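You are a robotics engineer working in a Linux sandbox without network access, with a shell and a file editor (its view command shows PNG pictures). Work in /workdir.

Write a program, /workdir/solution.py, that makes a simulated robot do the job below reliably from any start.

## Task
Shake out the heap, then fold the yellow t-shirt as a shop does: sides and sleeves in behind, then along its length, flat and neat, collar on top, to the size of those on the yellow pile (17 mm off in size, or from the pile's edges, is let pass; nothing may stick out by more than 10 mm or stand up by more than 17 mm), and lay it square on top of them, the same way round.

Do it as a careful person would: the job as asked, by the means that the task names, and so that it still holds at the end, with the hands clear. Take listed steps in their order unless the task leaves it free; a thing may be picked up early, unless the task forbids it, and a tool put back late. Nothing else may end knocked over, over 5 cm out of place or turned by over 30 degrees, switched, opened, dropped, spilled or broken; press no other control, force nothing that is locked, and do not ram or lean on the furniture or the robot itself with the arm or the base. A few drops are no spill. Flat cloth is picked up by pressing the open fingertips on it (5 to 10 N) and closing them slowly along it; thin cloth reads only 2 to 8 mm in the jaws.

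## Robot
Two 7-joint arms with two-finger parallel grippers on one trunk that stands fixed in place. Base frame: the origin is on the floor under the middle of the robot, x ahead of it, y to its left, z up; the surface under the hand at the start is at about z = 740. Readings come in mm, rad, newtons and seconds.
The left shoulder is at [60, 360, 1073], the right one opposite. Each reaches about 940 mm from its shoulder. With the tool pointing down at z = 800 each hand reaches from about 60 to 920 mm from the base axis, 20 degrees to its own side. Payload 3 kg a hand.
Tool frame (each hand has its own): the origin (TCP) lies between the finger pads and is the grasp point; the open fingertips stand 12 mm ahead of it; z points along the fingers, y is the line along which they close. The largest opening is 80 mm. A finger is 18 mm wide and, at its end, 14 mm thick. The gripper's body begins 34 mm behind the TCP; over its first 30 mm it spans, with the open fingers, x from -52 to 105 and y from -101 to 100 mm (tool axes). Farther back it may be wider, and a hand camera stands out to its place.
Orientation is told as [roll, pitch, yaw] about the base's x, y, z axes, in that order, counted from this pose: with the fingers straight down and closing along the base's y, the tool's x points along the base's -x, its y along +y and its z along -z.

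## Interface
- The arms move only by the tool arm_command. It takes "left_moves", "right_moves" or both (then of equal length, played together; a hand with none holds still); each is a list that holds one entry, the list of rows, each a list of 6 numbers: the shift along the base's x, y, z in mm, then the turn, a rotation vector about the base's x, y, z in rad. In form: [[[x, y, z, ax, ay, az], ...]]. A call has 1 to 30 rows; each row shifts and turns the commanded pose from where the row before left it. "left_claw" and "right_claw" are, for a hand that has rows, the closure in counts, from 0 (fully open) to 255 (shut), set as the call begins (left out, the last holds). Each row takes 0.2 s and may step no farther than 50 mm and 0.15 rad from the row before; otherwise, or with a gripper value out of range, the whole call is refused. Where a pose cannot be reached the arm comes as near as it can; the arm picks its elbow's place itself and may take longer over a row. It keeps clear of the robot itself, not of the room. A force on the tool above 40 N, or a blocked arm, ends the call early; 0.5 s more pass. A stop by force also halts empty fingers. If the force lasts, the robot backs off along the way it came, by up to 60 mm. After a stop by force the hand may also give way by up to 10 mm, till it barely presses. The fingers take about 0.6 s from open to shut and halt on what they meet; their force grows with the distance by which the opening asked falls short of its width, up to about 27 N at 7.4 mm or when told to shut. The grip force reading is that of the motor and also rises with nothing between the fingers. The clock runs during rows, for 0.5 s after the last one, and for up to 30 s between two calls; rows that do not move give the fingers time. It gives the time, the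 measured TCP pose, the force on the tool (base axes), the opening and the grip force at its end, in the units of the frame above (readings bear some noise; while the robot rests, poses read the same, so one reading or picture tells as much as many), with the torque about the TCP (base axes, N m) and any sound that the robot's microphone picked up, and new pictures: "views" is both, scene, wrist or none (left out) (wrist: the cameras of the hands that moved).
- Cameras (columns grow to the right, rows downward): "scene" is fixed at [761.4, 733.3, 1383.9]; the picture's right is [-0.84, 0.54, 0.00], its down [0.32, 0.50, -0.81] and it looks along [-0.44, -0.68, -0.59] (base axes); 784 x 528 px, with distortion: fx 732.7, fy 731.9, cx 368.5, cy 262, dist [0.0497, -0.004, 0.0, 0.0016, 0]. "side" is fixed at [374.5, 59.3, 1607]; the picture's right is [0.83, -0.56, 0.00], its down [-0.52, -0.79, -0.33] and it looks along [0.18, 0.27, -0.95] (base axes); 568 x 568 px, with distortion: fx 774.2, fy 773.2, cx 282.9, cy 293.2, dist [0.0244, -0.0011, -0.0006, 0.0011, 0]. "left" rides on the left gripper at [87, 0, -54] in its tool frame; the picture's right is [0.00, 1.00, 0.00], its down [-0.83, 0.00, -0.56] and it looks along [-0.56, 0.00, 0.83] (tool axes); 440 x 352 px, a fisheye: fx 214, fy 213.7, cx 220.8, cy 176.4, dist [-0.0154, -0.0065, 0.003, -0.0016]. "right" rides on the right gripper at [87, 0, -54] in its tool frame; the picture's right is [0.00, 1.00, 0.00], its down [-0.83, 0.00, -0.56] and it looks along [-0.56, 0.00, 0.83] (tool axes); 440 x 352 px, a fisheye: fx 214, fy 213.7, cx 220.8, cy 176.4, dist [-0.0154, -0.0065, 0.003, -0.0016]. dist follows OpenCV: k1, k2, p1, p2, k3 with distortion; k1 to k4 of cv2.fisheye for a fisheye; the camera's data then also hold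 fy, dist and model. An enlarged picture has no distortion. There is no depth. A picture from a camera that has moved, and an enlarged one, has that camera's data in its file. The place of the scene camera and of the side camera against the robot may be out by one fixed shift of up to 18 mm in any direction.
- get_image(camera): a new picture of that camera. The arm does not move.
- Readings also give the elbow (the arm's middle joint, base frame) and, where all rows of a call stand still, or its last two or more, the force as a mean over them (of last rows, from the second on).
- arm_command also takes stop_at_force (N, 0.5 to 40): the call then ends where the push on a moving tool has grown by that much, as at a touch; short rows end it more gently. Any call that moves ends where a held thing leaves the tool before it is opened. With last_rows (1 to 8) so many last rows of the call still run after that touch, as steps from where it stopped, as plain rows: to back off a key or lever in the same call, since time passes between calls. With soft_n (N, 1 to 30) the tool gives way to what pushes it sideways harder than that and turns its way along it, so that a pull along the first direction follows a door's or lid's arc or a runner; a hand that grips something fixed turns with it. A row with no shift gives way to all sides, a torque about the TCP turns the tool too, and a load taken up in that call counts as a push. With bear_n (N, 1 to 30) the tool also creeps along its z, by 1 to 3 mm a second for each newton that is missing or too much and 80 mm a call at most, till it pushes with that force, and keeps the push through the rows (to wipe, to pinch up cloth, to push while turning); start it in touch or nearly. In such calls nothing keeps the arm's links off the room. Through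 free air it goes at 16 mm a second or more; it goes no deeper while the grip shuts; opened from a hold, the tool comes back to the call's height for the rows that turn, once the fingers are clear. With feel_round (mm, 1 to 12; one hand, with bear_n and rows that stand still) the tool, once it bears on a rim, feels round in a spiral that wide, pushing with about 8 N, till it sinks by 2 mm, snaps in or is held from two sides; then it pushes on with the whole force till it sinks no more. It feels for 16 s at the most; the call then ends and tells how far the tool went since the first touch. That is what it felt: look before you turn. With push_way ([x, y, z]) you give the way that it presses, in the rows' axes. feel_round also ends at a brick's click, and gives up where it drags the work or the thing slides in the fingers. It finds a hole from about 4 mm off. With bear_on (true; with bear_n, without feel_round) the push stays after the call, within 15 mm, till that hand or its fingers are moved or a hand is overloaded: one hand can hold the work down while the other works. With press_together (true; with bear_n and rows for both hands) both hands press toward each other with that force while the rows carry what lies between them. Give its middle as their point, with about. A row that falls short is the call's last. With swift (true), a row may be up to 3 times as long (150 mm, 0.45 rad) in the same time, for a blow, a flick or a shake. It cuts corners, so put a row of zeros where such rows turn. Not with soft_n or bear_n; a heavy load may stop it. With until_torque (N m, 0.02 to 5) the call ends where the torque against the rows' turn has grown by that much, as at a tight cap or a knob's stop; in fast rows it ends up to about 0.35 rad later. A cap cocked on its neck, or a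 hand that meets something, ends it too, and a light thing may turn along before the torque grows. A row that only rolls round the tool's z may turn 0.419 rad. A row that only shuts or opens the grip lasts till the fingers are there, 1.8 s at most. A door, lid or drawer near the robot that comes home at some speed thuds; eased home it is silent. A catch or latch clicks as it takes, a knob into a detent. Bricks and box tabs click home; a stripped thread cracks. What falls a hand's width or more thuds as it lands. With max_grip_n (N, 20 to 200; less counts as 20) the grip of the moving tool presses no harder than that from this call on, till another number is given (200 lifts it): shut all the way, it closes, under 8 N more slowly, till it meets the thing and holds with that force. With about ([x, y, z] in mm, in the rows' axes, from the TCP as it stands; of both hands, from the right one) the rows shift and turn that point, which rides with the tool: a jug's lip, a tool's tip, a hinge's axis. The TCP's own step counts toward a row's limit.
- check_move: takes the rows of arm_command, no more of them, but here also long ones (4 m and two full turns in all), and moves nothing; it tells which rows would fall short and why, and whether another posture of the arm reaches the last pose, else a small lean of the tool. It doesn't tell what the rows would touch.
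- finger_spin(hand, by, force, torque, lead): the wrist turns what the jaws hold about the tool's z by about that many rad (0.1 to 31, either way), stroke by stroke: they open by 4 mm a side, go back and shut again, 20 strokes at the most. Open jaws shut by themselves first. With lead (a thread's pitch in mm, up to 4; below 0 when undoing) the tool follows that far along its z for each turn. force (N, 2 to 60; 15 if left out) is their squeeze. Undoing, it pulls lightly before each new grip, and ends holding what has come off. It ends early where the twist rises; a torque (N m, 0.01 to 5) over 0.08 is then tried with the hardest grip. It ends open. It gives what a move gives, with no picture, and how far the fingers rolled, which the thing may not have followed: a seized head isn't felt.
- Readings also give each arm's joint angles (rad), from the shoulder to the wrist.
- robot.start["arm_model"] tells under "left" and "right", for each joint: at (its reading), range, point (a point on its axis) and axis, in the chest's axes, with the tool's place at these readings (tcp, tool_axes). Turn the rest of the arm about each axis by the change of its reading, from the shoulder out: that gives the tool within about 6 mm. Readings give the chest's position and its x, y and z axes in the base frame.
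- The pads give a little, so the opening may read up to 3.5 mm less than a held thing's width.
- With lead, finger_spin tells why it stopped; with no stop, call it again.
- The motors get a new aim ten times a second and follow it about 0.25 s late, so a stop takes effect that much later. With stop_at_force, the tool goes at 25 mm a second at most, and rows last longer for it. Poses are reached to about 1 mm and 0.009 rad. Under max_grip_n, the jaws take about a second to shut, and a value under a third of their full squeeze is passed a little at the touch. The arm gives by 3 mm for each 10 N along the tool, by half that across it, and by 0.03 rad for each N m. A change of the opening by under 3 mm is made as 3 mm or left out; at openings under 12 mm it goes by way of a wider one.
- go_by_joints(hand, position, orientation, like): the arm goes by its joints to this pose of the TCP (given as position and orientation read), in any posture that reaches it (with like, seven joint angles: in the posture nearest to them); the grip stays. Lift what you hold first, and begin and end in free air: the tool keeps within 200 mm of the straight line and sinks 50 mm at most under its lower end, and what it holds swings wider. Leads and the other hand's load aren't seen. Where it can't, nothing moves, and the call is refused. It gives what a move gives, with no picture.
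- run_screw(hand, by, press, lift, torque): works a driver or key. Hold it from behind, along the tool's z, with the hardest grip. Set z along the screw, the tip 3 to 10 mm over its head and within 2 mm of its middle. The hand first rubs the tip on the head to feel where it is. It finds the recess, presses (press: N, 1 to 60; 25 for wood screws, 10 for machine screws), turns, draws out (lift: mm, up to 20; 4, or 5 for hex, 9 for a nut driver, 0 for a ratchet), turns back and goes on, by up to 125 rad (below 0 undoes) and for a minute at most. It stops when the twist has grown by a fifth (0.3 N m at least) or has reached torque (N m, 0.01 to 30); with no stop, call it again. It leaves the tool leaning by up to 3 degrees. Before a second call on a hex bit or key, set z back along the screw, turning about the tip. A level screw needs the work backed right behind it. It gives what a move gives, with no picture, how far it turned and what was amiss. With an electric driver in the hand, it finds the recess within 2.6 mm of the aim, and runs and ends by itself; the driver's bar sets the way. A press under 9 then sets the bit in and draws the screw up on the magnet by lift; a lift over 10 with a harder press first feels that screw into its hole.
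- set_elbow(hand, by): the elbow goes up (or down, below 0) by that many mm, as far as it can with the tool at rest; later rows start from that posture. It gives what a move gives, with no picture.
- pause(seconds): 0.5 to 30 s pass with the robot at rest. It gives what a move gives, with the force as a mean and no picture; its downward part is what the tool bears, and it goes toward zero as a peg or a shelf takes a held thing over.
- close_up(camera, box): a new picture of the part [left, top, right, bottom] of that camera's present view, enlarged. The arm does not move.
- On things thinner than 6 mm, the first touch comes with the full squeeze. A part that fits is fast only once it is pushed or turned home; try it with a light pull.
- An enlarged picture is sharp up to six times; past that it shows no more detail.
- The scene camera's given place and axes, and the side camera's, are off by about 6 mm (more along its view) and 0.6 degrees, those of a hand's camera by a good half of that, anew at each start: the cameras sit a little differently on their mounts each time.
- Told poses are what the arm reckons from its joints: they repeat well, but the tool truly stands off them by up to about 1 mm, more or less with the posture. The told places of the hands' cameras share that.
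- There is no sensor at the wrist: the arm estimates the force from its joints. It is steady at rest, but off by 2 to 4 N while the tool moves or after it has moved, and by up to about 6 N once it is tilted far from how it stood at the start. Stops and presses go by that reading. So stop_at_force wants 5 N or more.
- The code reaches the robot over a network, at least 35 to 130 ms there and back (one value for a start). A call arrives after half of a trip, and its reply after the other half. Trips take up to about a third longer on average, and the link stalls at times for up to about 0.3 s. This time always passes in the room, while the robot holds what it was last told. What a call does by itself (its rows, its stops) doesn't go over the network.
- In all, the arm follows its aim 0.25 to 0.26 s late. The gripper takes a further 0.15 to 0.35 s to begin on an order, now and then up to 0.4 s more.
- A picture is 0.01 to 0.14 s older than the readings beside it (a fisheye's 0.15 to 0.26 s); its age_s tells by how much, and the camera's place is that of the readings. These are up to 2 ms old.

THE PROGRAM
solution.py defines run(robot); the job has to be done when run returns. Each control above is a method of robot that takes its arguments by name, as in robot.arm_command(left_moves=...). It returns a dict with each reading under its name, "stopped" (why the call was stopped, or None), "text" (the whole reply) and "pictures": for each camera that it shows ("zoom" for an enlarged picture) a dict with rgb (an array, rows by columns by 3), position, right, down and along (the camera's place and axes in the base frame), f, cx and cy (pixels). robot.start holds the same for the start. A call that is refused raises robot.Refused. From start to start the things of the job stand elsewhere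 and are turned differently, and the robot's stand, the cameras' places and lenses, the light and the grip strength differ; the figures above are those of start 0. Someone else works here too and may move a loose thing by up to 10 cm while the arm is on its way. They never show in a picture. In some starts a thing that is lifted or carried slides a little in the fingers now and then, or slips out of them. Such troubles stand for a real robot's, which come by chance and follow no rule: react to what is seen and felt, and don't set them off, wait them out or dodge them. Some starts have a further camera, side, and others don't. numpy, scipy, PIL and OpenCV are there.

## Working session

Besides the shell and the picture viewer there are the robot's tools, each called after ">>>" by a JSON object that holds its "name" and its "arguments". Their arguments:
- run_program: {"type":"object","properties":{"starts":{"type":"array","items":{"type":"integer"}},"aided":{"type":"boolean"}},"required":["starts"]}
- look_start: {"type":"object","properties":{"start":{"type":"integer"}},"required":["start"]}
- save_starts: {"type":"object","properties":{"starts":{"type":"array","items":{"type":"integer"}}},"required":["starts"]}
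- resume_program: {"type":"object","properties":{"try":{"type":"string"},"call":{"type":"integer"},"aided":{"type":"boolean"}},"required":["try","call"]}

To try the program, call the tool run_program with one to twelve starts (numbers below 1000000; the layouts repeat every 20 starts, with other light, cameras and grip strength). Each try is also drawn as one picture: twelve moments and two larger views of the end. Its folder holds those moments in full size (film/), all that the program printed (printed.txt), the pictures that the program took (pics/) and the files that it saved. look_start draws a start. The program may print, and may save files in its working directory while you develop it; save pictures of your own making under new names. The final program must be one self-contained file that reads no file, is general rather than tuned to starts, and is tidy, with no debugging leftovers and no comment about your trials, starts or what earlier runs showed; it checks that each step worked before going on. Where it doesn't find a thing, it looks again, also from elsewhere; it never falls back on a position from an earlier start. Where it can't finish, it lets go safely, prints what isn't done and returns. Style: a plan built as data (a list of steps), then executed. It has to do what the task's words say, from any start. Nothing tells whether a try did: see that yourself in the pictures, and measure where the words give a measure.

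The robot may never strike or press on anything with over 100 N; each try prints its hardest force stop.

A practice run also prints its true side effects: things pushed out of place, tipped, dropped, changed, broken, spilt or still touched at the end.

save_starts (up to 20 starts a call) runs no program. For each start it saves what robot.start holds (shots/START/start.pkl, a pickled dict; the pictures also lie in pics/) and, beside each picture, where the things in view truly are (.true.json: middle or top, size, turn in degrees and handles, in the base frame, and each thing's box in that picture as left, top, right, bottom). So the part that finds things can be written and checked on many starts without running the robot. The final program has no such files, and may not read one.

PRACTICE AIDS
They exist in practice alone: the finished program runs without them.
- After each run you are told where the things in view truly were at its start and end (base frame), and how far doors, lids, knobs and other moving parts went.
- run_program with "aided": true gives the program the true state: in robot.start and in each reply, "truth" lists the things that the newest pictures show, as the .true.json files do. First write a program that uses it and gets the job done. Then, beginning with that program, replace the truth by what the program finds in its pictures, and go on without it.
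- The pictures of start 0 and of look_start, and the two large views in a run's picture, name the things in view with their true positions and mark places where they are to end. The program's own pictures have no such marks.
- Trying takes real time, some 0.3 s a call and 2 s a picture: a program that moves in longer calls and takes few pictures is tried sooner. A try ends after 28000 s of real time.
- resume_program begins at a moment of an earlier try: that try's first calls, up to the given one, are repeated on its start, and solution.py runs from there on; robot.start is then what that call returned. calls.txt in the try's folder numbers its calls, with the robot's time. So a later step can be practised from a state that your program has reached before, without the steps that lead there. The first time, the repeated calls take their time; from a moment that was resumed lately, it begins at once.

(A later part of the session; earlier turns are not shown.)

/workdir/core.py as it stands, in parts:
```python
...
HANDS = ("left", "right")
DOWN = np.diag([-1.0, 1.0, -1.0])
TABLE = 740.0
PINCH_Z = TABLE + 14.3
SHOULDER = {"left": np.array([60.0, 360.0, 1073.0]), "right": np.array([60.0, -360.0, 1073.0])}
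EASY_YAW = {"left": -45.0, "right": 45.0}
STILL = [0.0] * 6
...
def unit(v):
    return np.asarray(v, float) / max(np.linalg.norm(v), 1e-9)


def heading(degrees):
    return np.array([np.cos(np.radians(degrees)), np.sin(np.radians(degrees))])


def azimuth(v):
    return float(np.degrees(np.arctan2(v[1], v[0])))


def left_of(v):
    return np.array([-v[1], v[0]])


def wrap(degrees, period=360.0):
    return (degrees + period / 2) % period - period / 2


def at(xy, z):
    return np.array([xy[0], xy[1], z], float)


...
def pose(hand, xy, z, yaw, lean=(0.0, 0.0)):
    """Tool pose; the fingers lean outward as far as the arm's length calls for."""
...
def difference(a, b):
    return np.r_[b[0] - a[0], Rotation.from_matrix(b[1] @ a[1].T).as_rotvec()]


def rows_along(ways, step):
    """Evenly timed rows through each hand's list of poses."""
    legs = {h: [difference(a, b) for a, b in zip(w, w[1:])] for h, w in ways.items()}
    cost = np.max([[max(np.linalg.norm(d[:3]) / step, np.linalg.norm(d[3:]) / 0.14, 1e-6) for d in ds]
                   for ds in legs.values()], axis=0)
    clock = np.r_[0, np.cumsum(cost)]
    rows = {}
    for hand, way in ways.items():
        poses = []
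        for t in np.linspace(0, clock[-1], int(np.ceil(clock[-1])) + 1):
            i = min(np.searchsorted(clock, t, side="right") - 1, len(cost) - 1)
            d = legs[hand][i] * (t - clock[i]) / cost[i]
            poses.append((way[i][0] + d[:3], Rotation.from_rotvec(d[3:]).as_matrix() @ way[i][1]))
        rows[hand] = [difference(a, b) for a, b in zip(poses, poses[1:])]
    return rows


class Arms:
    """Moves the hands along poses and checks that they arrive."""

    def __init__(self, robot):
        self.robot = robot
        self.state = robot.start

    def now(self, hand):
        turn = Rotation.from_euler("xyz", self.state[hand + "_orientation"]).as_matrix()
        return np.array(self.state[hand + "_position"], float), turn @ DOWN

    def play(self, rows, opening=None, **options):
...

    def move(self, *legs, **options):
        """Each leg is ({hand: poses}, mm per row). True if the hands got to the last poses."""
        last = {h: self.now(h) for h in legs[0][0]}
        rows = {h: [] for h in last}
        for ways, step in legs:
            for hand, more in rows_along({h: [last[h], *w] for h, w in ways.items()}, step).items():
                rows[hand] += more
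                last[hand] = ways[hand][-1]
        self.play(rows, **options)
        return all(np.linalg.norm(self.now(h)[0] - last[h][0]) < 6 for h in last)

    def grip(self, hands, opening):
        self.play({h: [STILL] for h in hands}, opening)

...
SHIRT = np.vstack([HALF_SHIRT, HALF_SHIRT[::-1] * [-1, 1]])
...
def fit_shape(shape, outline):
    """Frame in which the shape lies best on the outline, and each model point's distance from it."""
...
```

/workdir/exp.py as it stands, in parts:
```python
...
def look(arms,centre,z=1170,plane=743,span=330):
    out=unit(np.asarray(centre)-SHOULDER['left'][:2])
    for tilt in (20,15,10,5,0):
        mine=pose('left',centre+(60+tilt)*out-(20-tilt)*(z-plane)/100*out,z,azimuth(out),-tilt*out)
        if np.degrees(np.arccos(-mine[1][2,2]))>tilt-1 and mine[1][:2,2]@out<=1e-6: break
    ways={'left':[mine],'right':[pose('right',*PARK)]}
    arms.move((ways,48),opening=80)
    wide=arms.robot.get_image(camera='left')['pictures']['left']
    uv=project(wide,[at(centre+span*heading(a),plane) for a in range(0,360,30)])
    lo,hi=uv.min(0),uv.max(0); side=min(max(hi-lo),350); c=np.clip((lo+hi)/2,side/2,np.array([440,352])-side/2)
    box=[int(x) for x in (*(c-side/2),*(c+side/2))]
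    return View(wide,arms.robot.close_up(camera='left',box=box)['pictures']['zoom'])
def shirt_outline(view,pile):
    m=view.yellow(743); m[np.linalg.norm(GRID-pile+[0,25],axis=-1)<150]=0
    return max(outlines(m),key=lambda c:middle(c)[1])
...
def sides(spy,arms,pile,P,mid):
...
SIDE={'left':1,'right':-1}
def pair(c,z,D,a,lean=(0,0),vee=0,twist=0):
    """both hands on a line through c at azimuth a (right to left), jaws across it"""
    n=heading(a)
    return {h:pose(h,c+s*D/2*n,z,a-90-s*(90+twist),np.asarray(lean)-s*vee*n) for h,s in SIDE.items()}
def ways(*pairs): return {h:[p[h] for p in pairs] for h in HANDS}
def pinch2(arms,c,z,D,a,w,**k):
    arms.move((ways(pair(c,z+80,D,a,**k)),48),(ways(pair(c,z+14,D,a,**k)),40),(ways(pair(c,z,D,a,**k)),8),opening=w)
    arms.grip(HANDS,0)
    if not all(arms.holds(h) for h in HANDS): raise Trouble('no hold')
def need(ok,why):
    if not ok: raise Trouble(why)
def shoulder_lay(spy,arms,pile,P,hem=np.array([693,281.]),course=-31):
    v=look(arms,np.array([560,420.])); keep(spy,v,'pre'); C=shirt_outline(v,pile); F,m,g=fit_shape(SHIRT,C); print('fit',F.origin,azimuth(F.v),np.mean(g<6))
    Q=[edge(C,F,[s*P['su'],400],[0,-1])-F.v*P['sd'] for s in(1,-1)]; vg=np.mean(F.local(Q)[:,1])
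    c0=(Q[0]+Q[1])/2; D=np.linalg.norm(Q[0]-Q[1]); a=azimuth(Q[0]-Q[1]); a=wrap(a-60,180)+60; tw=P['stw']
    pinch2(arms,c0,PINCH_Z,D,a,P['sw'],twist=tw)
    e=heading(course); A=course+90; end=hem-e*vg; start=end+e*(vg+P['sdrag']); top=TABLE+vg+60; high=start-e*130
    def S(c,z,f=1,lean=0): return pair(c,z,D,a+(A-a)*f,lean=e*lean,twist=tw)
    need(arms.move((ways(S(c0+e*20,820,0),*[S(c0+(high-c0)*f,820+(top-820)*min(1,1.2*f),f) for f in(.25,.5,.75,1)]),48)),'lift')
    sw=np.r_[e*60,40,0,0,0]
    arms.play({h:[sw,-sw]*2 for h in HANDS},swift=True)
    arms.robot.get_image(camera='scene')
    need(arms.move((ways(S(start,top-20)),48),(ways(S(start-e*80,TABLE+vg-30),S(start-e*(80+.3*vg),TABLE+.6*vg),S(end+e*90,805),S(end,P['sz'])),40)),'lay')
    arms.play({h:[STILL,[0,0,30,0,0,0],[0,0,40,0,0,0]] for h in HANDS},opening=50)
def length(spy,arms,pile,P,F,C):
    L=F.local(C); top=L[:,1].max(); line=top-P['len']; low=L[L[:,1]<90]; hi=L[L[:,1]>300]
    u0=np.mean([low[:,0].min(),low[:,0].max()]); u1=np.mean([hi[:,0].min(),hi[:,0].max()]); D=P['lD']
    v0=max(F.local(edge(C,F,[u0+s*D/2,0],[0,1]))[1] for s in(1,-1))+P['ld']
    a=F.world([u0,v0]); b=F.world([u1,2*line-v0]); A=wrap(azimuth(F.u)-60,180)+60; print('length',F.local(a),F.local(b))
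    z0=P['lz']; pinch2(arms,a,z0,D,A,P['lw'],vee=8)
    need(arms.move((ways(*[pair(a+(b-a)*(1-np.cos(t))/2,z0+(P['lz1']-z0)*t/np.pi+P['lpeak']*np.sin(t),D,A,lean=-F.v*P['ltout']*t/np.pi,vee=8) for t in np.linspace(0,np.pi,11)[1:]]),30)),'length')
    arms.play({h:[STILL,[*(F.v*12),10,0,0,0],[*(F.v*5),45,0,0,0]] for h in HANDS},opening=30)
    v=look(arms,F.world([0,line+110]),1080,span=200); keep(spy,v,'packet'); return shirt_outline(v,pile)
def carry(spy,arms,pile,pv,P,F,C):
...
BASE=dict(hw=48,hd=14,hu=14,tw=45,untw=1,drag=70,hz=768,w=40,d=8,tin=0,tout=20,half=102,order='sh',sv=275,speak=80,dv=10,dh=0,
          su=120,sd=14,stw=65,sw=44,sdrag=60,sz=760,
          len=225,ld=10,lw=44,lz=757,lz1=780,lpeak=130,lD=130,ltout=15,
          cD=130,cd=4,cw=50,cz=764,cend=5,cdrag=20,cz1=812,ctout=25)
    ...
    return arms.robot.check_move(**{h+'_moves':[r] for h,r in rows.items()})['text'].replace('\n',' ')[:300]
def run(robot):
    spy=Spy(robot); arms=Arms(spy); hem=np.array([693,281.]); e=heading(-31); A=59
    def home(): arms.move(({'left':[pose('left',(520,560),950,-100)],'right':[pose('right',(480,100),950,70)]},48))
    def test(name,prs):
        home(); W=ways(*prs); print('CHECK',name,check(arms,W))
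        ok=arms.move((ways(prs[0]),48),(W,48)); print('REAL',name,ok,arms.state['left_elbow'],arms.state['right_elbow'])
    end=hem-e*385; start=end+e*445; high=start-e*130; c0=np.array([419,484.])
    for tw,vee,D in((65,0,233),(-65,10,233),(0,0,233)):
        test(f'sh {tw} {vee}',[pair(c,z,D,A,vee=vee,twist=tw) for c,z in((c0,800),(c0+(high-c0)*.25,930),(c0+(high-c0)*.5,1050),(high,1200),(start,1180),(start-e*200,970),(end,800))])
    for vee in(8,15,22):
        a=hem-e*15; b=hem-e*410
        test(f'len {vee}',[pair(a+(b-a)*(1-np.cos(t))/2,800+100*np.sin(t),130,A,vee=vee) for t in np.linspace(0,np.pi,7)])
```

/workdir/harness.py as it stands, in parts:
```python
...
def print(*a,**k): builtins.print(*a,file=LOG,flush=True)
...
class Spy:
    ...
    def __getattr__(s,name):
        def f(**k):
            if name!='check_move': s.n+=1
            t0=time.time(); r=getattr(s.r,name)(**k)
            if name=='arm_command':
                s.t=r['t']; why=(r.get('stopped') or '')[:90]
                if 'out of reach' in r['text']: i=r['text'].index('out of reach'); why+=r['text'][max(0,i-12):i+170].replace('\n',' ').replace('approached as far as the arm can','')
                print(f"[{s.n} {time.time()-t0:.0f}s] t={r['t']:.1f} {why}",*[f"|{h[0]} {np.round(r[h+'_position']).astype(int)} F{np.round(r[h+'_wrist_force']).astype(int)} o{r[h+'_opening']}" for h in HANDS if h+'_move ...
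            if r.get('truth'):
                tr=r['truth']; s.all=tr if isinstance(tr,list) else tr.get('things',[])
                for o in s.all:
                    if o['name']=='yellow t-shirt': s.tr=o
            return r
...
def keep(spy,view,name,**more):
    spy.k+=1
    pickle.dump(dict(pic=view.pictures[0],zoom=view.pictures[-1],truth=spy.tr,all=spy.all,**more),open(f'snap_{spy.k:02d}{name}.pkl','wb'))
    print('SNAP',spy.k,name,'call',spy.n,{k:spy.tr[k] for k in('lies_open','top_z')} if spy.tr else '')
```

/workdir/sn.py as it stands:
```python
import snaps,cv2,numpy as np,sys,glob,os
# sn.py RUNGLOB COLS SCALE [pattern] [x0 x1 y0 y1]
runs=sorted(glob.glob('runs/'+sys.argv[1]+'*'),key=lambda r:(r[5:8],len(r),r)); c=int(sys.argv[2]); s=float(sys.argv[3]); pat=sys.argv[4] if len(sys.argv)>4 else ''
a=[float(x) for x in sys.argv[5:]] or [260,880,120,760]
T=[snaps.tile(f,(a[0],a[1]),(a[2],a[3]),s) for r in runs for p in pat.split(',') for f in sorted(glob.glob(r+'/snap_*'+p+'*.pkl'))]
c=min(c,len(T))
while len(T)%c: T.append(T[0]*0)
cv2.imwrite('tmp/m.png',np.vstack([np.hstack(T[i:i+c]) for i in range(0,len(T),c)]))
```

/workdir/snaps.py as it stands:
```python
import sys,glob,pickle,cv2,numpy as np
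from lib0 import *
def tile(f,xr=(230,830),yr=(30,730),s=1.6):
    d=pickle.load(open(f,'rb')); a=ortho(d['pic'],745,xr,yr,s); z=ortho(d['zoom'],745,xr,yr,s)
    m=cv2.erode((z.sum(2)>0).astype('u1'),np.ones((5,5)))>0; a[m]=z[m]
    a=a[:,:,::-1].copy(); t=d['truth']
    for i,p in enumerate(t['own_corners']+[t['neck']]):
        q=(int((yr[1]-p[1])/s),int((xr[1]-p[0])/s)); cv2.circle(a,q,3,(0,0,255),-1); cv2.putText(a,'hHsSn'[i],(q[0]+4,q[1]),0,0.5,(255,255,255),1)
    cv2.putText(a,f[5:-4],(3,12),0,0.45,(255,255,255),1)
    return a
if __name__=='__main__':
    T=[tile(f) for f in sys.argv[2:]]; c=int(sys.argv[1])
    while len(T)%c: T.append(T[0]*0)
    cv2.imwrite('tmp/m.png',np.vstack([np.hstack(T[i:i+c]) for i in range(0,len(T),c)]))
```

```bash
cd /workdir; python3 - <<'E'
s=open('core.py').read()
a=s.index('def rows_along'); b=s.index('class Arms')
s=s[:a]+'''def spaced(ways, step):
    """Evenly timed poses through each hand's list of poses, the first left out."""
    legs = {h: [difference(a, b) for a, b in zip(w, w[1:])] for h, w in ways.items()}
    cost = np.max([[max(np.linalg.norm(d[:3]) / step, np.linalg.norm(d[3:]) / 0.13, 1e-6) for d in ds]
                   for ds in legs.values()], axis=0)
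    clock = np.r_[0, np.cumsum(cost)]
    poses = {h: [] for h in ways}
    for t in np.linspace(0, clock[-1], int(np.ceil(clock[-1])) + 1)[1:]:
        i = min(np.searchsorted(clock, t, side="right") - 1, len(cost) - 1)
        for hand, way in ways.items():
            d = legs[hand][i] * (t - clock[i]) / cost[i]
            poses[hand].append((way[i][0] + d[:3], Rotation.from_rotvec(d[3:]).as_matrix() @ way[i][1]))
    return poses


'''+s[b:]
a=s.index('    def move(self'); b=s.index('    def grip(self')
s=s[:a]+'''    def miss(self, goal):
        gaps = [difference(self.now(h), p) for h, p in goal.items()]
        return max(np.linalg.norm(d[:3]) + 100 * np.linalg.norm(d[3:]) for d in gaps)

    def move(self, *legs, **options):
        """Each leg is ({hand: poses}, mm per row). True if the hands got to the last poses."""
        path = {h: [self.now(h)] for h in legs[0][0]}
        for ways, step in legs:
            for hand, more in spaced({h: [path[h][-1], *w] for h, w in ways.items()}, step).items():
                path[hand] += more
        for _ in range(3):
            if self.play({h: [difference(a, b) for a, b in zip(p, p[1:])] for h, p in path.items()}, **options):
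                break
            if self.state["stopped"]:
                break
            if "other arm" in self.state["text"]:
                self.elbow_out()
            stops = [dict(zip(path, poses)) for poses in zip(*path.values())]
            k = min(int(np.argmin([self.miss(s) for s in stops])) + 1, len(stops) - 1)
            back = spaced({h: [self.now(h), p[k]] for h, p in path.items()}, 40)
            path = {h: [self.now(h), *back[h], *p[k + 1:]] for h, p in path.items()}
        return self.miss({h: p[-1] for h, p in path.items()}) < 10

    def elbow_out(self):
        """Swings the left elbow outward, to make room for the right hand under it."""
        self.state = self.robot.set_elbow(hand="left", by=-70)

'''+s[b:]
open('core.py','w').write(s)
s=open('harness.py').read()
s=s.replace("if name!='check_move': s.n+=1","s.n+=1").replace("if name=='arm_command':","if name=='set_elbow': print('elbow',s.el,'->',r['left_elbow'])\n            if name=='arm_command':\n                s.el=r['left_elbow']")
s=s.replace("""for h in HANDS if h+'_moves' in k])""","""for h in HANDS if h+'_moves' in k],'e',int(s.el[1]))""").replace("s.t=0","s.t=0; s.el=r.start['left_elbow']")
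s=s.replace("r['text'][max(0,i-12):i+170]","r['text'][max(0,i-12):i+170].split('right_pos')[0]")
open('harness.py','w').write(s)
s=open('exp12.py').read()
s=s.replace("stw=65","stw=-65").replace("pinch2(arms,c0,PINCH_Z,D,a,P['sw'],twist=tw)","pinch2(arms,c0,PINCH_Z,D,a,P['sw'],twist=tw)")
s=s.replace("""    arms.move((ways(pair(c,z+80,D,a,**k)),48),(ways(pair(c,z+14,D,a,**k)),40),(ways(pair(c,z,D,a,**k)),8),opening=w)""","""    need(arms.move((ways(pair(c,z+90,D+60,a,**k)),48),(ways(pair(c,z+40,D,a,**k),pair(c,z+14,D,a,**k)),40),(ways(pair(c,z,D,a,**k)),8),opening=w),'reach')""")
s=s.replace("top=TABLE+vg+60","top=TABLE+vg+55").replace("sw=np.r_[e*60,40,0,0,0]","sw=np.r_[-e*70,30,0,0,0]")
open('exp.py','w').write(s)
E
cat core.py harness.py exp.py > solution.py
```

```text
(no output)
```

>>> {"name": "resume_program", "arguments": {"try": "011_start0", "call": 31, "aided": true}}

```text
start 0: the program ran to its end; ended at 189 s after 66 calls; force stops 0; side effects: none; picture: runs/014_start0/film.png
truly, at the start (base frame, mm): yellow t-shirt middle [595.0, 261.0, 767.0], its own corners (two of the hem, then the upper outer ends) [[605.0, 256.0, 741.0], [572.0, 305.0, 741.0], [550.0, 339.0, 742.0], [645.0, 184.0, 741.0]], the middle of its top edge [599.0, 369.0, 743.0], 25% lying open; folded yellow t-shirt middle [695.0, 14.0, 771.0], turned -60.0 degrees
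truly, at the end (base frame, mm): yellow t-shirt middle [684.0, 7.0, 791.0], its own corners (two of the hem, then the upper outer ends) [[692.0, 129.0, 742.0], [790.0, -44.0, 764.0], [739.0, -92.0, 768.0], [614.0, 109.0, 752.0]], the middle of its top edge [791.0, 44.0, 783.0], 35% lying open; folded yellow t-shirt middle [695.0, 14.0, 771.0], turned -60.0 degrees; folded yellow t-shirt middle [701.0, 18.0, 750.0], turned -62.0 degrees
```

```bash
cd /workdir; python3 sn.py 014 4 1.5 '' 240 860 -150 700; cat runs/014_start0/log.txt | grep -v 'o79\|o80'| cut -c1-250
```

```text
SNAP 1 pre call 3 {'lies_open': 0.9, 'top_z': 773.0}
fit [772.9 322.4] 155.19800853323022 0.6124401913875598
[4 12s] t=72.6  |l [474 588 755] F[1 1 2] o43.7 |r [368 382 758] F[1 0 8] o44.0 e 400
[5 35s] t=78.1  |l [475 588 755] F[2 1 1] o3.4 |r [367 382 756] F[0 1 4] o3.7 e 400
[6 20s] t=81.3  |l [ 692  417 1182] F[1 1 0] o3.4 |r [ 572  218 1181] F[0 0 0] o3.4 e 362
[7 9s] t=82.7  |l [ 692  417 1184] F[ 0  0 -1] o3.4 |r [ 573  215 1183] F[2 0 0] o3.4 e 363
[9 28s] t=87.9  |l [422 580 758] F[2 0 1] o3.4 |r [301 382 757] F[1 1 1] o3.4 e 435
[10 24s] t=94.6  |l [423 580 829] F[2 0 0] o50.5 |r [301 381 826] F[-1  0  1] o49.6 e 412
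SNAP 2 flat call 13 {'lies_open': 0.89, 'top_z': 765.0}
fit [707.5 287.7] 151.4891001794506 0.5454545454545454
fold [158.9 273.4]
[14 5s] t=101.1  |l [544 559 758] F[0 1 8] o40.3 e 423
[15 8s] t=102.2  |l [545 559 757] F[2 1 9] o3.4 e 421
[16 22s] t=104.3  |l [479 462 759] F[1 0 5] o3.4 e 294
[17 36s] t=106.7  |l [469 449 813] F[ 2 -1  0] o30.4 e 288
SNAP 3 s call 20 {'lies_open': 0.73, 'top_z': 782.0}
fold [144.5  38.5]
[21 9s] t=112.9  |l [743 433 755] F[2 0 3] o39.4 e 530
[22 9s] t=114.0  |l [743 433 755] F[ 2 -2  3] o1.6 e 531
[23 9s] t=115.5  |l [703 359 762] F[ 0 -2  0] o1.6 e 495
[24 21s] t=117.1  |l [694 344 816] F[ 1  1 -1] o29.8 e 492
SNAP 4 h call 27 {'lies_open': 0.71, 'top_z': 783.0}
fold [-179.2  271.5]
[28 7s] t=123.0  |l [384 260 756] F[ 0 -1  8] o39.7 e 440
[29 19s] t=124.4  |l [384 260 756] F[1 2 8] o2.5 e 442
[30 21s] t=126.7  |l [447 400 760] F[2 2 3] o2.5 e 598
[31 21s] t=128.3  |l [454 415 814] F[ 2  2 -1] o30.4 e 588
SNAP 5 s call 34 {'lies_open': 0.59, 'top_z': 783.0}
fold [-123.5   32.8]
[35 9s] t=134.2  |l [620 195 756] F[-2  0  5] o39.4 e 465
[36 11s] t=135.3  |l [620 195 756] F[0 1 4] o2.8 e 465
[37 16s] t=136.8  |l [640 233 760] F[0 2 0] o2.5 e 532
[38 16s] t=138.3  |l [648 247 816] F[1 2 0] o29.4 e 539
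SNAP 6 h call 41 {'lies_open': 0.58, 'top_z': 783.0}
length [-7.1 16. ] [  1.4 422.9]
[42 7s] t=145.9  |l [722 346 759] F[0 3 4] o44.0 |r [659 233 759] F[ 1 -1  3] o43.4 e 556
[43 26s] t=147.8  |l [722 346 759] F[0 2 5] o3.4 |r [659 232 758] F[1 0 3] o2.2 e 555
[44 49s] t=152.7  right hand out of reach, : row 18 (row 18: the arm would meet the other arm; short by 29.0 mm and 0.052 rad) left joints allow a turn about the tool' |l [367 548 779] F[ 2 -1  1] o3.1 |r [312 430 808] F[1 0 0] o2.2 e 638
elbow [-96.9, 638.0, 1143.1] -> [-125.9, 628.1, 1074.1]
[46 9s] t=154.5  |l [368 548 780] F[ 1  1 -1] o3.1 |r [305 435 782] F[0 2 2] o2.2 e 628
[47 13s] t=156.7  right hand out of reach, : row 2 (row 2: the arm would meet the other arm; short by 16.0 mm and 0.0 rad) left joints allow a turn about the tool's z  |l [357 554 790] F[ 2  0 -1] o30.1 |r [305 434 782] F[1 1 1] o30.1 e 620
SNAP 7 packet call 50 {'lies_open': 0.32, 'top_z': 791.0}
packet [246.2 236.9]
[51 11s] t=166.3  |l [541 456 765] F[1 1 5] o49.9 |r [479 342 765] F[-1 -1  2] o49.6 e 677
[52 18s] t=168.0  |l [542 456 765] F[2 0 3] o1.6 |r [478 342 765] F[-2  0  3] o4.0 e 676
[53 43s] t=175.0  |l [ 744  178 1036] F[0 1 0] o1.6 |r [ 798   60 1036] F[1 0 1] o3.7 e 459
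[54 9s] t=175.9  |l [ 780  138 1036] F[0 1 0] o1.6 |r [ 846   26 1036] F[0 1 1] o3.7 e 404
[58 34s] t=180.2  |l [568  16 812] F[2 0 0] o1.6 |r [633 -96 811] F[0 0 2] o3.4 e 397
[59 13s] t=181.9  |l [546   3 866] F[ 2 -1  1] o39.7 |r [ 612 -109  866] F[0 0 1] o39.4 e 400
[60 2s] t=184.6  |l [546  44 986] F[1 0 1] o39.7 |r [ 532 -230  986] F[1 1 1] o39.4 e 448
SNAP 8 pile call 65 {'lies_open': 0.35, 'top_z': 819.0}
```

View /workdir/tmp/m.png

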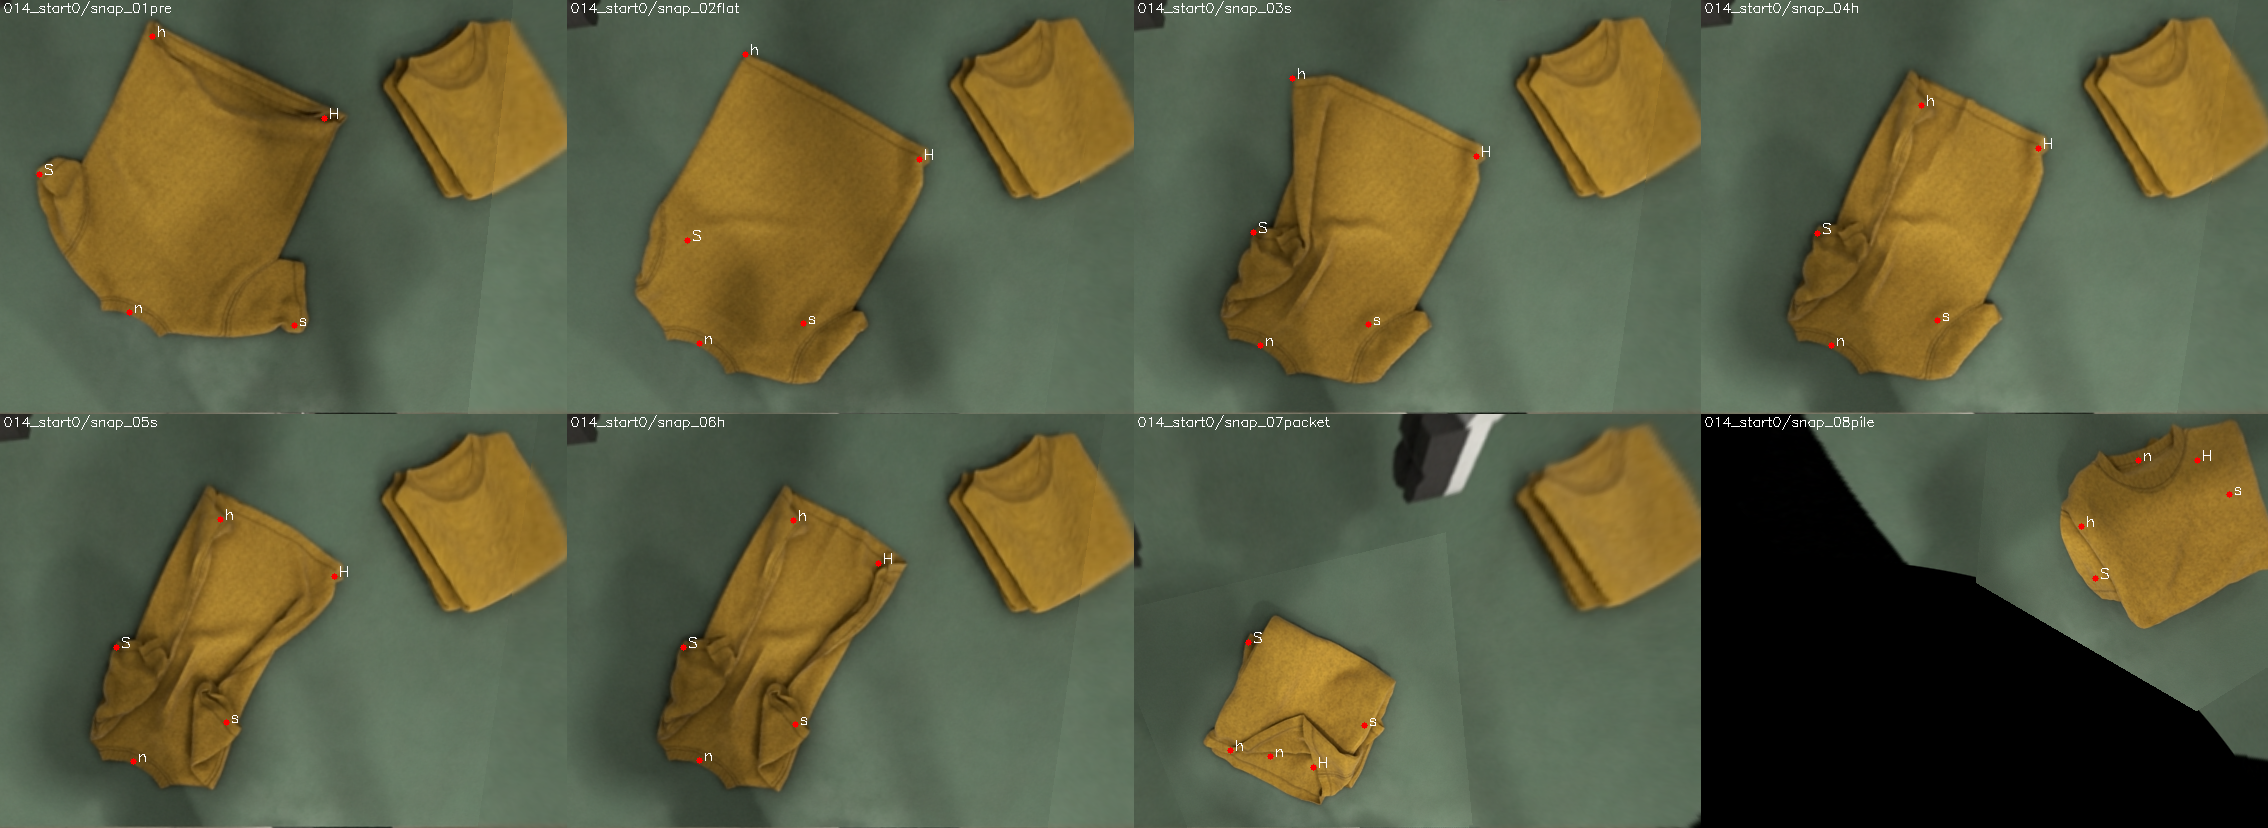

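```bash
cd /workdir; ls runs/014_start0/pics | grep png | tail -22 | tr '\n' ' '; python3 - <<'E'
import cv2,glob,numpy as np
fs=sorted(glob.glob('/workdir/runs/014_start0/pics/*.png'))
sc=[f for f in fs if 'scene' in f]
pick=[sc[-3],fs[-6],fs[-5],fs[-4],fs[-1],fs[-7]]
T=[cv2.imread(f) for f in pick]; T=[cv2.resize(t,(int(t.shape[1]*420/t.shape[0]),420)) for t in T]
A=np.hstack(T[:3]);B=np.hstack(T[3:]); w=max(A.shape[1],B.shape[1])
cv2.imwrite('/workdir/tmp/m.png',np.vstack([np.pad(x,((0,0),(0,w-x.shape[1]),(0,0))) for x in(A,B)]))
E
```

```text
048_left.png 049_zoom.png 055_scene.png 061_left.png 062_zoom.png 070_left.png 071_zoom.png 079_left.png 080_zoom.png 087_left.png 088_zoom.png 095_left.png 096_zoom.png 106_left.png 107_zoom.png 114_scene.png 115_left.png 116_right.png 124_left.png 125_zoom.png 126_scene.png 
```

View /workdir/tmp/m.png

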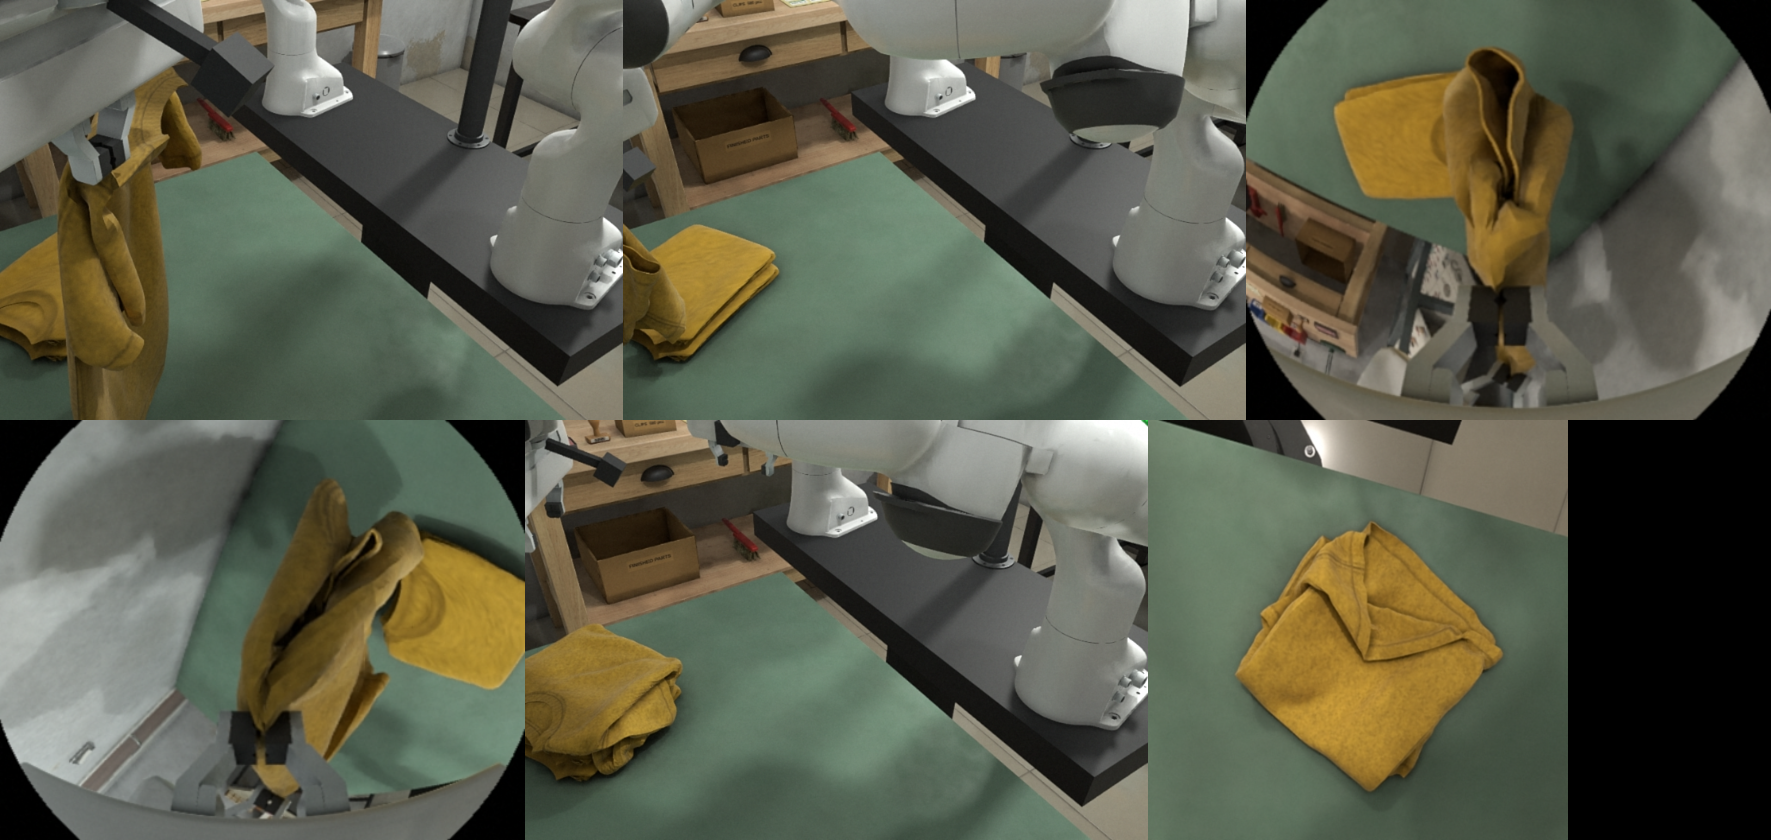

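```bash
cd /workdir; python3 - <<'E'
s=open('exp.py').read()
s=s[:s.index('def run(robot)')]
s=s.replace("""    need(arms.move((ways(*[pair(a+(b-a)*(1-np.cos(t))/2,z0+(P['lz1']-z0)*t/np.pi+P['lpeak']*np.sin(t),D,A,lean=-F.v*P['ltout']*t/np.pi,vee=8)""","""    need(arms.move((ways(*[pair(a+(b-a)*(1-np.cos(t))/2,z0+(P['lz1']-z0)*t/np.pi+P['lpeak']*np.sin(t),D+P['lT'],A,lean=-F.v*P['ltout']*t/np.pi,vee=8+10*t/np.pi)""")
s=s.replace("""    for tilt in (20,15,10,5,0):
        mine=pose('left',centre+(60+tilt)*out-(20-tilt)*(z-plane)/100*out,z,azimuth(out),-tilt*out)
        if np.degrees(np.arccos(-mine[1][2,2]))>tilt-1 and mine[1][:2,2]@out<=1e-6: break
""","""    for back in range(0,300,20):
        mine=pose('left',centre+(85-back)*out,z,azimuth(out),-20*out)
        if mine[1][:2,2]@out<-np.sin(np.radians(19-back/8)): break
""")
s+='''
def hem_keep(spy,arms,pile,P,hem=np.array([693,281.]),course=-31):
    v=look(arms,np.array([520,400.])); keep(spy,v,'pre'); C=shirt_outline(v,pile); F,m,g=fit_shape(SHIRT,C); print('fit',F.origin,azimuth(F.v),np.mean(g<6))
    Q=[C[np.argmax(C@(-F.v+s*F.u))] for s in(1,-1)]; n=unit(Q[0]-Q[1]); Q=[q-s*n*P['ku']+left_of(n)*P['kd'] for q,s in zip(Q,(1,-1))]
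    c0=(Q[0]+Q[1])/2; D=np.linalg.norm(Q[0]-Q[1]); a=wrap(azimuth(n)-60,180)+60; tw=P['ktw']; vg=430
    pinch2(arms,c0,PINCH_Z,D,a,P['kw'],twist=tw)
    e=heading(course); A=course+90; end=hem-e*P['kd']; start=end-e*(vg+P['kdrag']); top=TABLE+vg+50; high=start+e*130
    def S(c,z,f=1,lean=0): return pair(c,z,D+P['kT'],a+(A-a)*f,lean=e*lean,twist=tw)
    need(arms.move((ways(S(c0-e*20,820,0),*[S(c0+(high-c0)*f,820+(top-820)*min(1,1.1*f),f) for f in(.25,.5,.75,1)]),48)),'lift')
    sw=np.r_[-e*70,30,0,0,0]
    arms.play({h:[sw,-sw]*2 for h in HANDS},swift=True)
    arms.robot.get_image(camera='scene')
    need(arms.move((ways(S(start,top-10)),48),(ways(S(start+e*80,TABLE+vg-30),S(start+e*(80+.3*vg),TABLE+.6*vg),S(end-e*90,805),S(end,P['kz'])),40)),'lay')
    arms.play({h:[STILL,[0,0,30,0,0,0],[0,0,40,0,0,0]] for h in HANDS},opening=P['kw'])
BASE.update(ku=14,kd=14,ktw=90,kw=44,kdrag=70,kT=0,kz=757,order='hs',half=100,dv=12,sv=282,lT=8,cd=10,cz=760)
def run(robot):
    spy=Spy(robot); arms=Arms(spy); pile=np.array([695,14.]); pv=heading(30); P=dict(BASE)
    try:
        hem_keep(spy,arms,pile,P)
        F,C=sides(spy,arms,pile,P,np.array([520,400.]))
        C=length(spy,arms,pile,P,F,C)
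        carry(spy,arms,pile,pv,P,F,C)
    except Trouble as e: print('TROUBLE',e)
'''
open('exp.py','w').write(s)
E
cat core.py harness.py exp.py > solution.py; sed -n 41,45p runs/014_start0/calls.txt
```

```text
41 94.6 s arm_command
42 97.9 s arm_command
43 98.0 s get_image
44 98.0 s close_up
45 101.1 s arm_command
```

>>> {"name": "resume_program", "arguments": {"try": "014_start0", "call": 42, "aided": true}}

```text
start 0: the program ran to its end; ended at 116 s after 11 calls; force stops 0; side effects: child tee is still touched; picture: runs/015_start0/film.png
truly, at the start (base frame, mm): yellow t-shirt middle [595.0, 261.0, 767.0], its own corners (two of the hem, then the upper outer ends) [[605.0, 256.0, 741.0], [572.0, 305.0, 741.0], [550.0, 339.0, 742.0], [645.0, 184.0, 741.0]], the middle of its top edge [599.0, 369.0, 743.0], 25% lying open; folded yellow t-shirt middle [695.0, 14.0, 771.0], turned -60.0 degrees
truly, at the end (base frame, mm): yellow t-shirt middle [386.0, 469.0, 985.0], its own corners (two of the hem, then the upper outer ends) [[478.0, 578.0, 1188.0], [327.0, 336.0, 1188.0], [346.0, 314.0, 860.0], [503.0, 589.0, 861.0]], the middle of its top edge [391.0, 469.0, 793.0], 17% lying open
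```

```bash
cd /workdir; python3 sn.py 015 4 1.5 '' 240 860 -150 700; cat runs/015_start0/log.txt | grep -v 'o79\|o80'| cut -c1-200
```

```text
SNAP 1 pre call 3 {'lies_open': 0.89, 'top_z': 765.0}
fit [707.6 287.3] 151.2778292292488 0.5645933014354066
[4 6s] t=104.7  |l [760 424 755] F[2 0 4] o44.0 |r [623 178 755] F[ 0 -2  4] o43.4 e 252
[5 24s] t=107.4  |l [761 424 755] F[-1 -2  4] o3.7 |r [623 178 755] F[2 0 4] o3.7 e 252
[6 14s] t=109.9  right hand out of reach, : row 10 (row 10: the arm would meet the other arm; short by 45.0 mm and 0.017 rad) left joints allow a turn about the tool' |l [ 529  549 1130] F[ 1 -3 -1] o
elbow [138.0, 274.0, 1377.9] -> [138.0, 274.0, 1377.9]
[8 12s] t=112.4  right hand out of reach, : row 3 (row 3: the arm would meet the other arm; short by 20.0 mm and 0.017 rad) left joints allow a turn about the tool's  |l [ 502  564 1164] F[ 1 -2  0] o
elbow [101.0, 298.1, 1391.1] -> [101.0, 298.1, 1391.1]
[10 11s] t=114.8  right hand out of reach, : row 2 (row 2: the arm would meet the other arm; short by 10.0 mm and 0.017 rad) left joints allow a turn about the tool's  |l [ 469  583 1193] F[ 0 -1  0] 
elbow [75.0, 309.0, 1395.0] -> [75.0, 307.8, 1395.0]
TROUBLE lift
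```

View /workdir/tmp/m.png

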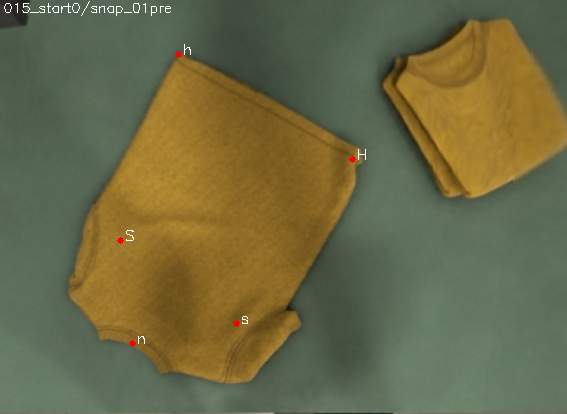

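```bash
cd /workdir; cat kin.py; python3 - <<'E'
import pickle
s=pickle.load(open('shots/0/start.pkl','rb'))
print([k for k in s]); print(s['arm_model']['left'])
E
```

```text
import numpy as np, pickle
from scipy.spatial.transform import Rotation as Rot
from dev import rot,R0
AM=pickle.load(open('/workdir/shots/0/start.pkl','rb'))['arm_model']
CH=np.array([0,0,1073.])
def rod(a,t):
    K=np.array([[0,-a[2],a[1]],[a[2],0,-a[0]],[-a[1],a[0],0]]); return np.eye(3)+np.sin(t)*K+(1-np.cos(t))*K@K
def fk(h,q):
    m=AM[h]; R=np.eye(3); t=np.zeros(3); ax=[];pt=[]
    for i in range(7):
        a=np.array(m['axis'][i]); a/=np.linalg.norm(a); p=np.array(m['point'][i])
        ax.append(R@a); pt.append(R@p+t+CH)
        Ri=rod(a,q[i]-m['at'][i]); t=R@(p-Ri@p)+t; R=R@Ri
    T=np.array(m['tool_axes']).T
    return R@np.array(m['tcp'])+t+CH,R@T,np.array(ax),np.array(pt)
def ik(h,p,R,q=None,it=80):
    m=AM[h]; q=np.array(m['at'] if q is None else q,float); lo,hi=np.array(m['range']).T
    for _ in range(it):
        P,Q,ax,pt=fk(h,q)
        e=np.r_[(np.array(p)-P)/300,Rot.from_matrix(R@Q.T).as_rotvec()]
        if np.linalg.norm(e)<1e-3: break
        J=np.vstack([np.cross(ax,P-pt).T/300,ax.T]); w=np.ones(7)
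        for k in range(2):
            Jw=J*w; dq=w*(Jw.T@np.linalg.solve(Jw@Jw.T+1e-3*np.eye(6),e))
            w=np.where(((q<=lo+.021)&(dq<0))|((q>=hi-.021)&(dq>0)),0,w)
        dq*=min(1,.3/np.abs(dq).max()); q=np.clip(q+dq,lo+.02,hi-.02)
    return q,np.linalg.norm(e[:3])*300,np.linalg.norm(e[3:])
['stopped', 'text', 't', 'left_position', 'left_orientation', 'left_wrist_force', 'left_moment', 'left_opening', 'left_grip_force', 'left_joint angles', 'left_elbow', 'right_position', 'right_orientation', 'right_wrist_force', 'right_moment', 'right_opening', 'right_grip_force', 'right_joint angles', 'right_elbow', 'chest position', 'chest axes', 'pictures', 'arm_model']
{'at': [-0.30404, -0.26354, 0.02199, 2.51519, 0.00698, 0.88994, -0.28763], 'range': [[-2.86234, 2.86234], [-1.72788, 1.72788], [-2.86234, 2.86234], [0.10472, 3.03687], [-2.86234, 2.86234], [-0.57596, 3.12414], [-3.64774, 2.07694]], 'point': [[60.0, 360.0, 0.0], [60.0, 360.0, 0.0], [-18.5, 335.4, 305.1], [58.0, 357.5, 326.6], [394.1, 456.2, 148.9], [394.1, 456.2, 148.9], [478.4, 481.2, 41.9]], 'axis': [[0.0, 0.0, -1.0], [-0.2994, 0.9541, 0.0], [0.2485, 0.078, -0.9655], [-0.2792, 0.9602, 0.0057], [-0.7451, -0.2204, 0.6295], [-0.2834, 0.959, 0.0003], [0.0002, -0.0003, 1.0]], 'slides': [False, False, False, False, False, False, False], 'tcp': [478.4, 481.2, -58.1], 'tool_axes': [[-1.0, 0.0003, 0.0002], [0.0003, 1.0, 0.0003], [-0.0002, 0.0003, -1.0]]}
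```

```bash
cd /workdir; python3 - <<'E'
s=open('core.py').read()
s=s.replace('''class Arms:''','''def chain(model, angles):
    """Tool place, tool axes and elbow place at these joint angles, in the chest's axes."""
    turn, shift, joints = np.eye(3), np.zeros(3), []
    for axis, point, by in zip(model["axis"], np.array(model["point"]), np.subtract(angles, model["at"])):
        joints.append(turn @ point + shift)
        step = cv2.Rodrigues(unit(axis) * by)[0]
        turn, shift = turn @ step, shift + turn @ (point - step @ point)
    return turn @ model["tcp"] + shift, turn @ np.transpose(model["tool_axes"]), joints[3]


def posture(model, hand, goal, swing):
    """Joint angles for a tool pose with the elbow up and swung outward by about swing mm."""
    chest = at((0, 0), SHOULDER[hand][2])
    out = unit(goal[0][:2] - SHOULDER[hand][:2])
    elbow = SHOULDER[hand] + at(SIDE[hand] * swing * left_of(out), 300.0)
    low, high = np.transpose(model["range"]) + [[0.08], [-0.08]]

    def errors(angles):
        p, axes, e = chain(model, angles)
        return np.r_[p + chest - goal[0], 150 * (axes - goal[1]).ravel(), 0.03 * (e + chest - elbow)]

    seeds = [[-np.radians(azimuth(out) + SIDE[hand] * aside), 0.4, -np.radians(SIDE[hand] * aside), 2.0, 0, 0.8, roll]
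             for aside in (5, 50) for roll in (-2.3, 0.7)]
    return min((least_squares(errors, np.clip(s, low, high), bounds=(low, high), max_nfev=40) for s in seeds),
               key=lambda r: r.cost).x


class Arms:''')
s=s.replace('''EASY_YAW =''','''SIDE = {"left": 1, "right": -1}
EASY_YAW =''')
a=s.index('    def elbow_out'); b=s.index('    def grip(self')
s=s[:a]+'''    def travel(self, hand, goal, swing=0.0):
        """Takes an empty hand through free air to a pose, in a posture with room to work."""
        angles = posture(self.robot.start["arm_model"][hand], hand, goal, swing)
        turn = Rotation.from_matrix(goal[1] @ DOWN).as_euler("xyz")
        try:
            self.state = self.robot.go_by_joints(hand=hand, position=goal[0].tolist(), orientation=turn.tolist(),
                                                 like=angles.tolist())
        except self.robot.Refused:
            return self.move(({hand: [goal]}, 48))
        return self.miss({hand: goal}) < 10

'''+s[b:]
s=s.replace('''            if "other arm" in self.state["text"]:
                self.elbow_out()
''','')
open('core.py','w').write(s)
s=open('harness.py').read()
s=s.replace("s.r=r;","s.r=r; s.Refused=r.Refused;").replace("t0=time.time(); r=getattr(s.r,name)(**k)","""t0=time.time()
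            try: r=getattr(s.r,name)(**k)
            except s.r.Refused as e: print('REFUSED',name,str(e)[:200]); raise""")
s=s.replace("if name=='set_elbow': print('elbow',s.el,'->',r['left_elbow'])","if name=='go_by_joints': print(f\"[{s.n} {time.time()-t0:.0f}s] t={r['t']:.1f} joints\",k['hand'],np.round(r[k['hand']+'_position']),'elbow',np.round(r[k['hand']+'_elbow']),'dq',np.abs(np.subtract(r[k['hand']+'_joint angles'],k['like'])).max().round(2),r['stopped'] or '')")
open('harness.py','w').write(s)
s=open('exp.py').read()
s=s.replace("""    return {h:pose(h,c+s*D/2*n,z,a-90-s*(90+twist),np.asarray(lean)-s*vee*n) for h,s in SIDE.items()}""","""    return {h:pose(h,c+s*D/2*n,z,a-90-s*(90+twist)+(180 if h=='left' and twist>60 else 0),np.asarray(lean)-s*vee*n) for h,s in SIDE.items()}""")
s=s.replace("""    need(arms.move((ways(pair(c,z+90,D+60,a,**k)),48),""","""    for h,g in pair(c,890,D+80,a,**k).items(): need(arms.travel(h,g,170 if h=='left' else 60),'travel')
    need(arms.move(""")
open('exp.py','w').write(s)
E
cat > tmp/t2.py <<'E'
import sys; sys.path.insert(0,'.')
from core import *
import pickle,time
np.set_printoptions(precision=2,suppress=True)
AM=pickle.load(open('shots/0/start.pkl','rb'))['arm_model']
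for h,xy,yaw in(('left',(760,424),-31),('left',(400,560),-121),('left',(330,300),-60),('right',(623,178),149),('right',(330,-170),30)):
    for sw in(0,170):
        t=time.time(); g=pose(h,xy,890,yaw); q=posture(AM[h],h,g,sw); p,R,e=chain(AM[h],q); print(h,xy,sw,q,p+[0,0,1073]-g[0],e,round(time.time()-t,2))
E
python3 tmp/t2.py; cat core.py harness.py exp.py > solution.py
```

```text
left (760, 424) 0 [-0.09  0.67  0.    1.56  0.    0.91 -0.63] [-0.22 -0.02  0.11] [320.3  383.83 195.85] 0.1
left (760, 424) 170 [-0.64  0.82  0.7   1.54 -0.59  1.01 -0.31] [-0.26  0.03  0.1 ] [311.2  480.62 170.36] 0.14
left (400, 560) 0 [-0.53 -0.1   0.    2.74  0.    0.5  -2.64] [-0.03 -0.02  0.04] [104.18 385.97 322.57] 0.08
left (400, 560) 170 [ 0.8  -0.51 -1.46  2.68 -0.84  0.71 -2.05] [-0.04 -0.    0.04] [ 17.44 522.6  280.05] 0.11
left (330, 300) 0 [-0.82 -1.23  1.39  2.96  1.31  1.29 -1.68] [ 4.84 -1.08  0.15] [-79.52  89.69 118.88] 0.11
left (330, 300) 170 [ 1.27 -1.29 -1.4   2.96 -1.34  1.34  0.03] [ 4.43 -1.03  0.17] [ 48.85 670.01 102.23] 0.11
right (623, 178) 0 [ 0.76  0.97 -0.    1.04  0.    1.13 -1.84] [-0.33 -0.32  0.1 ] [ 281.95 -147.91  111.47] 0.12
right (623, 178) 170 [ 0.46  1.04  0.54  1.02 -0.5   1.19 -1.65] [-0.34 -0.41  0.1 ] [ 317.58 -184.85   98.23] 0.1
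right (330, -170) 0 [ 0.61 -0.28  0.    2.94 -0.    0.48  0.09] [ 0.01  0.   -0.01] [  53.06 -364.89  326.5 ] 0.11
right (330, -170) 170 [ 1.59 -0.56 -1.18  2.88 -0.87  0.7   0.69] [ 0.01  0.01 -0.02] [ 139.61 -499.48  284.38] 0.14
```

>>> {"name": "resume_program", "arguments": {"try": "014_start0", "call": 42, "aided": true}}

```text
start 0: the program ran to its end; ended at 225 s after 69 calls; force stops 0; side effects: none; picture: runs/016_start0/film.png
truly, at the start (base frame, mm): yellow t-shirt middle [595.0, 261.0, 767.0], its own corners (two of the hem, then the upper outer ends) [[605.0, 256.0, 741.0], [572.0, 305.0, 741.0], [550.0, 339.0, 742.0], [645.0, 184.0, 741.0]], the middle of its top edge [599.0, 369.0, 743.0], 25% lying open; folded yellow t-shirt middle [695.0, 14.0, 771.0], turned -60.0 degrees
truly, at the end (base frame, mm): yellow t-shirt middle [669.0, 10.0, 794.0], its own corners (two of the hem, then the upper outer ends) [[695.0, 130.0, 754.0], [790.0, -42.0, 786.0], [695.0, -38.0, 786.0], [662.0, 53.0, 787.0]], the middle of its top edge [759.0, 79.0, 784.0], 30% lying open; folded yellow t-shirt middle [695.0, 14.0, 771.0], turned -60.0 degrees; folded yellow t-shirt middle [701.0, 18.0, 750.0], turned -62.0 degrees
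```

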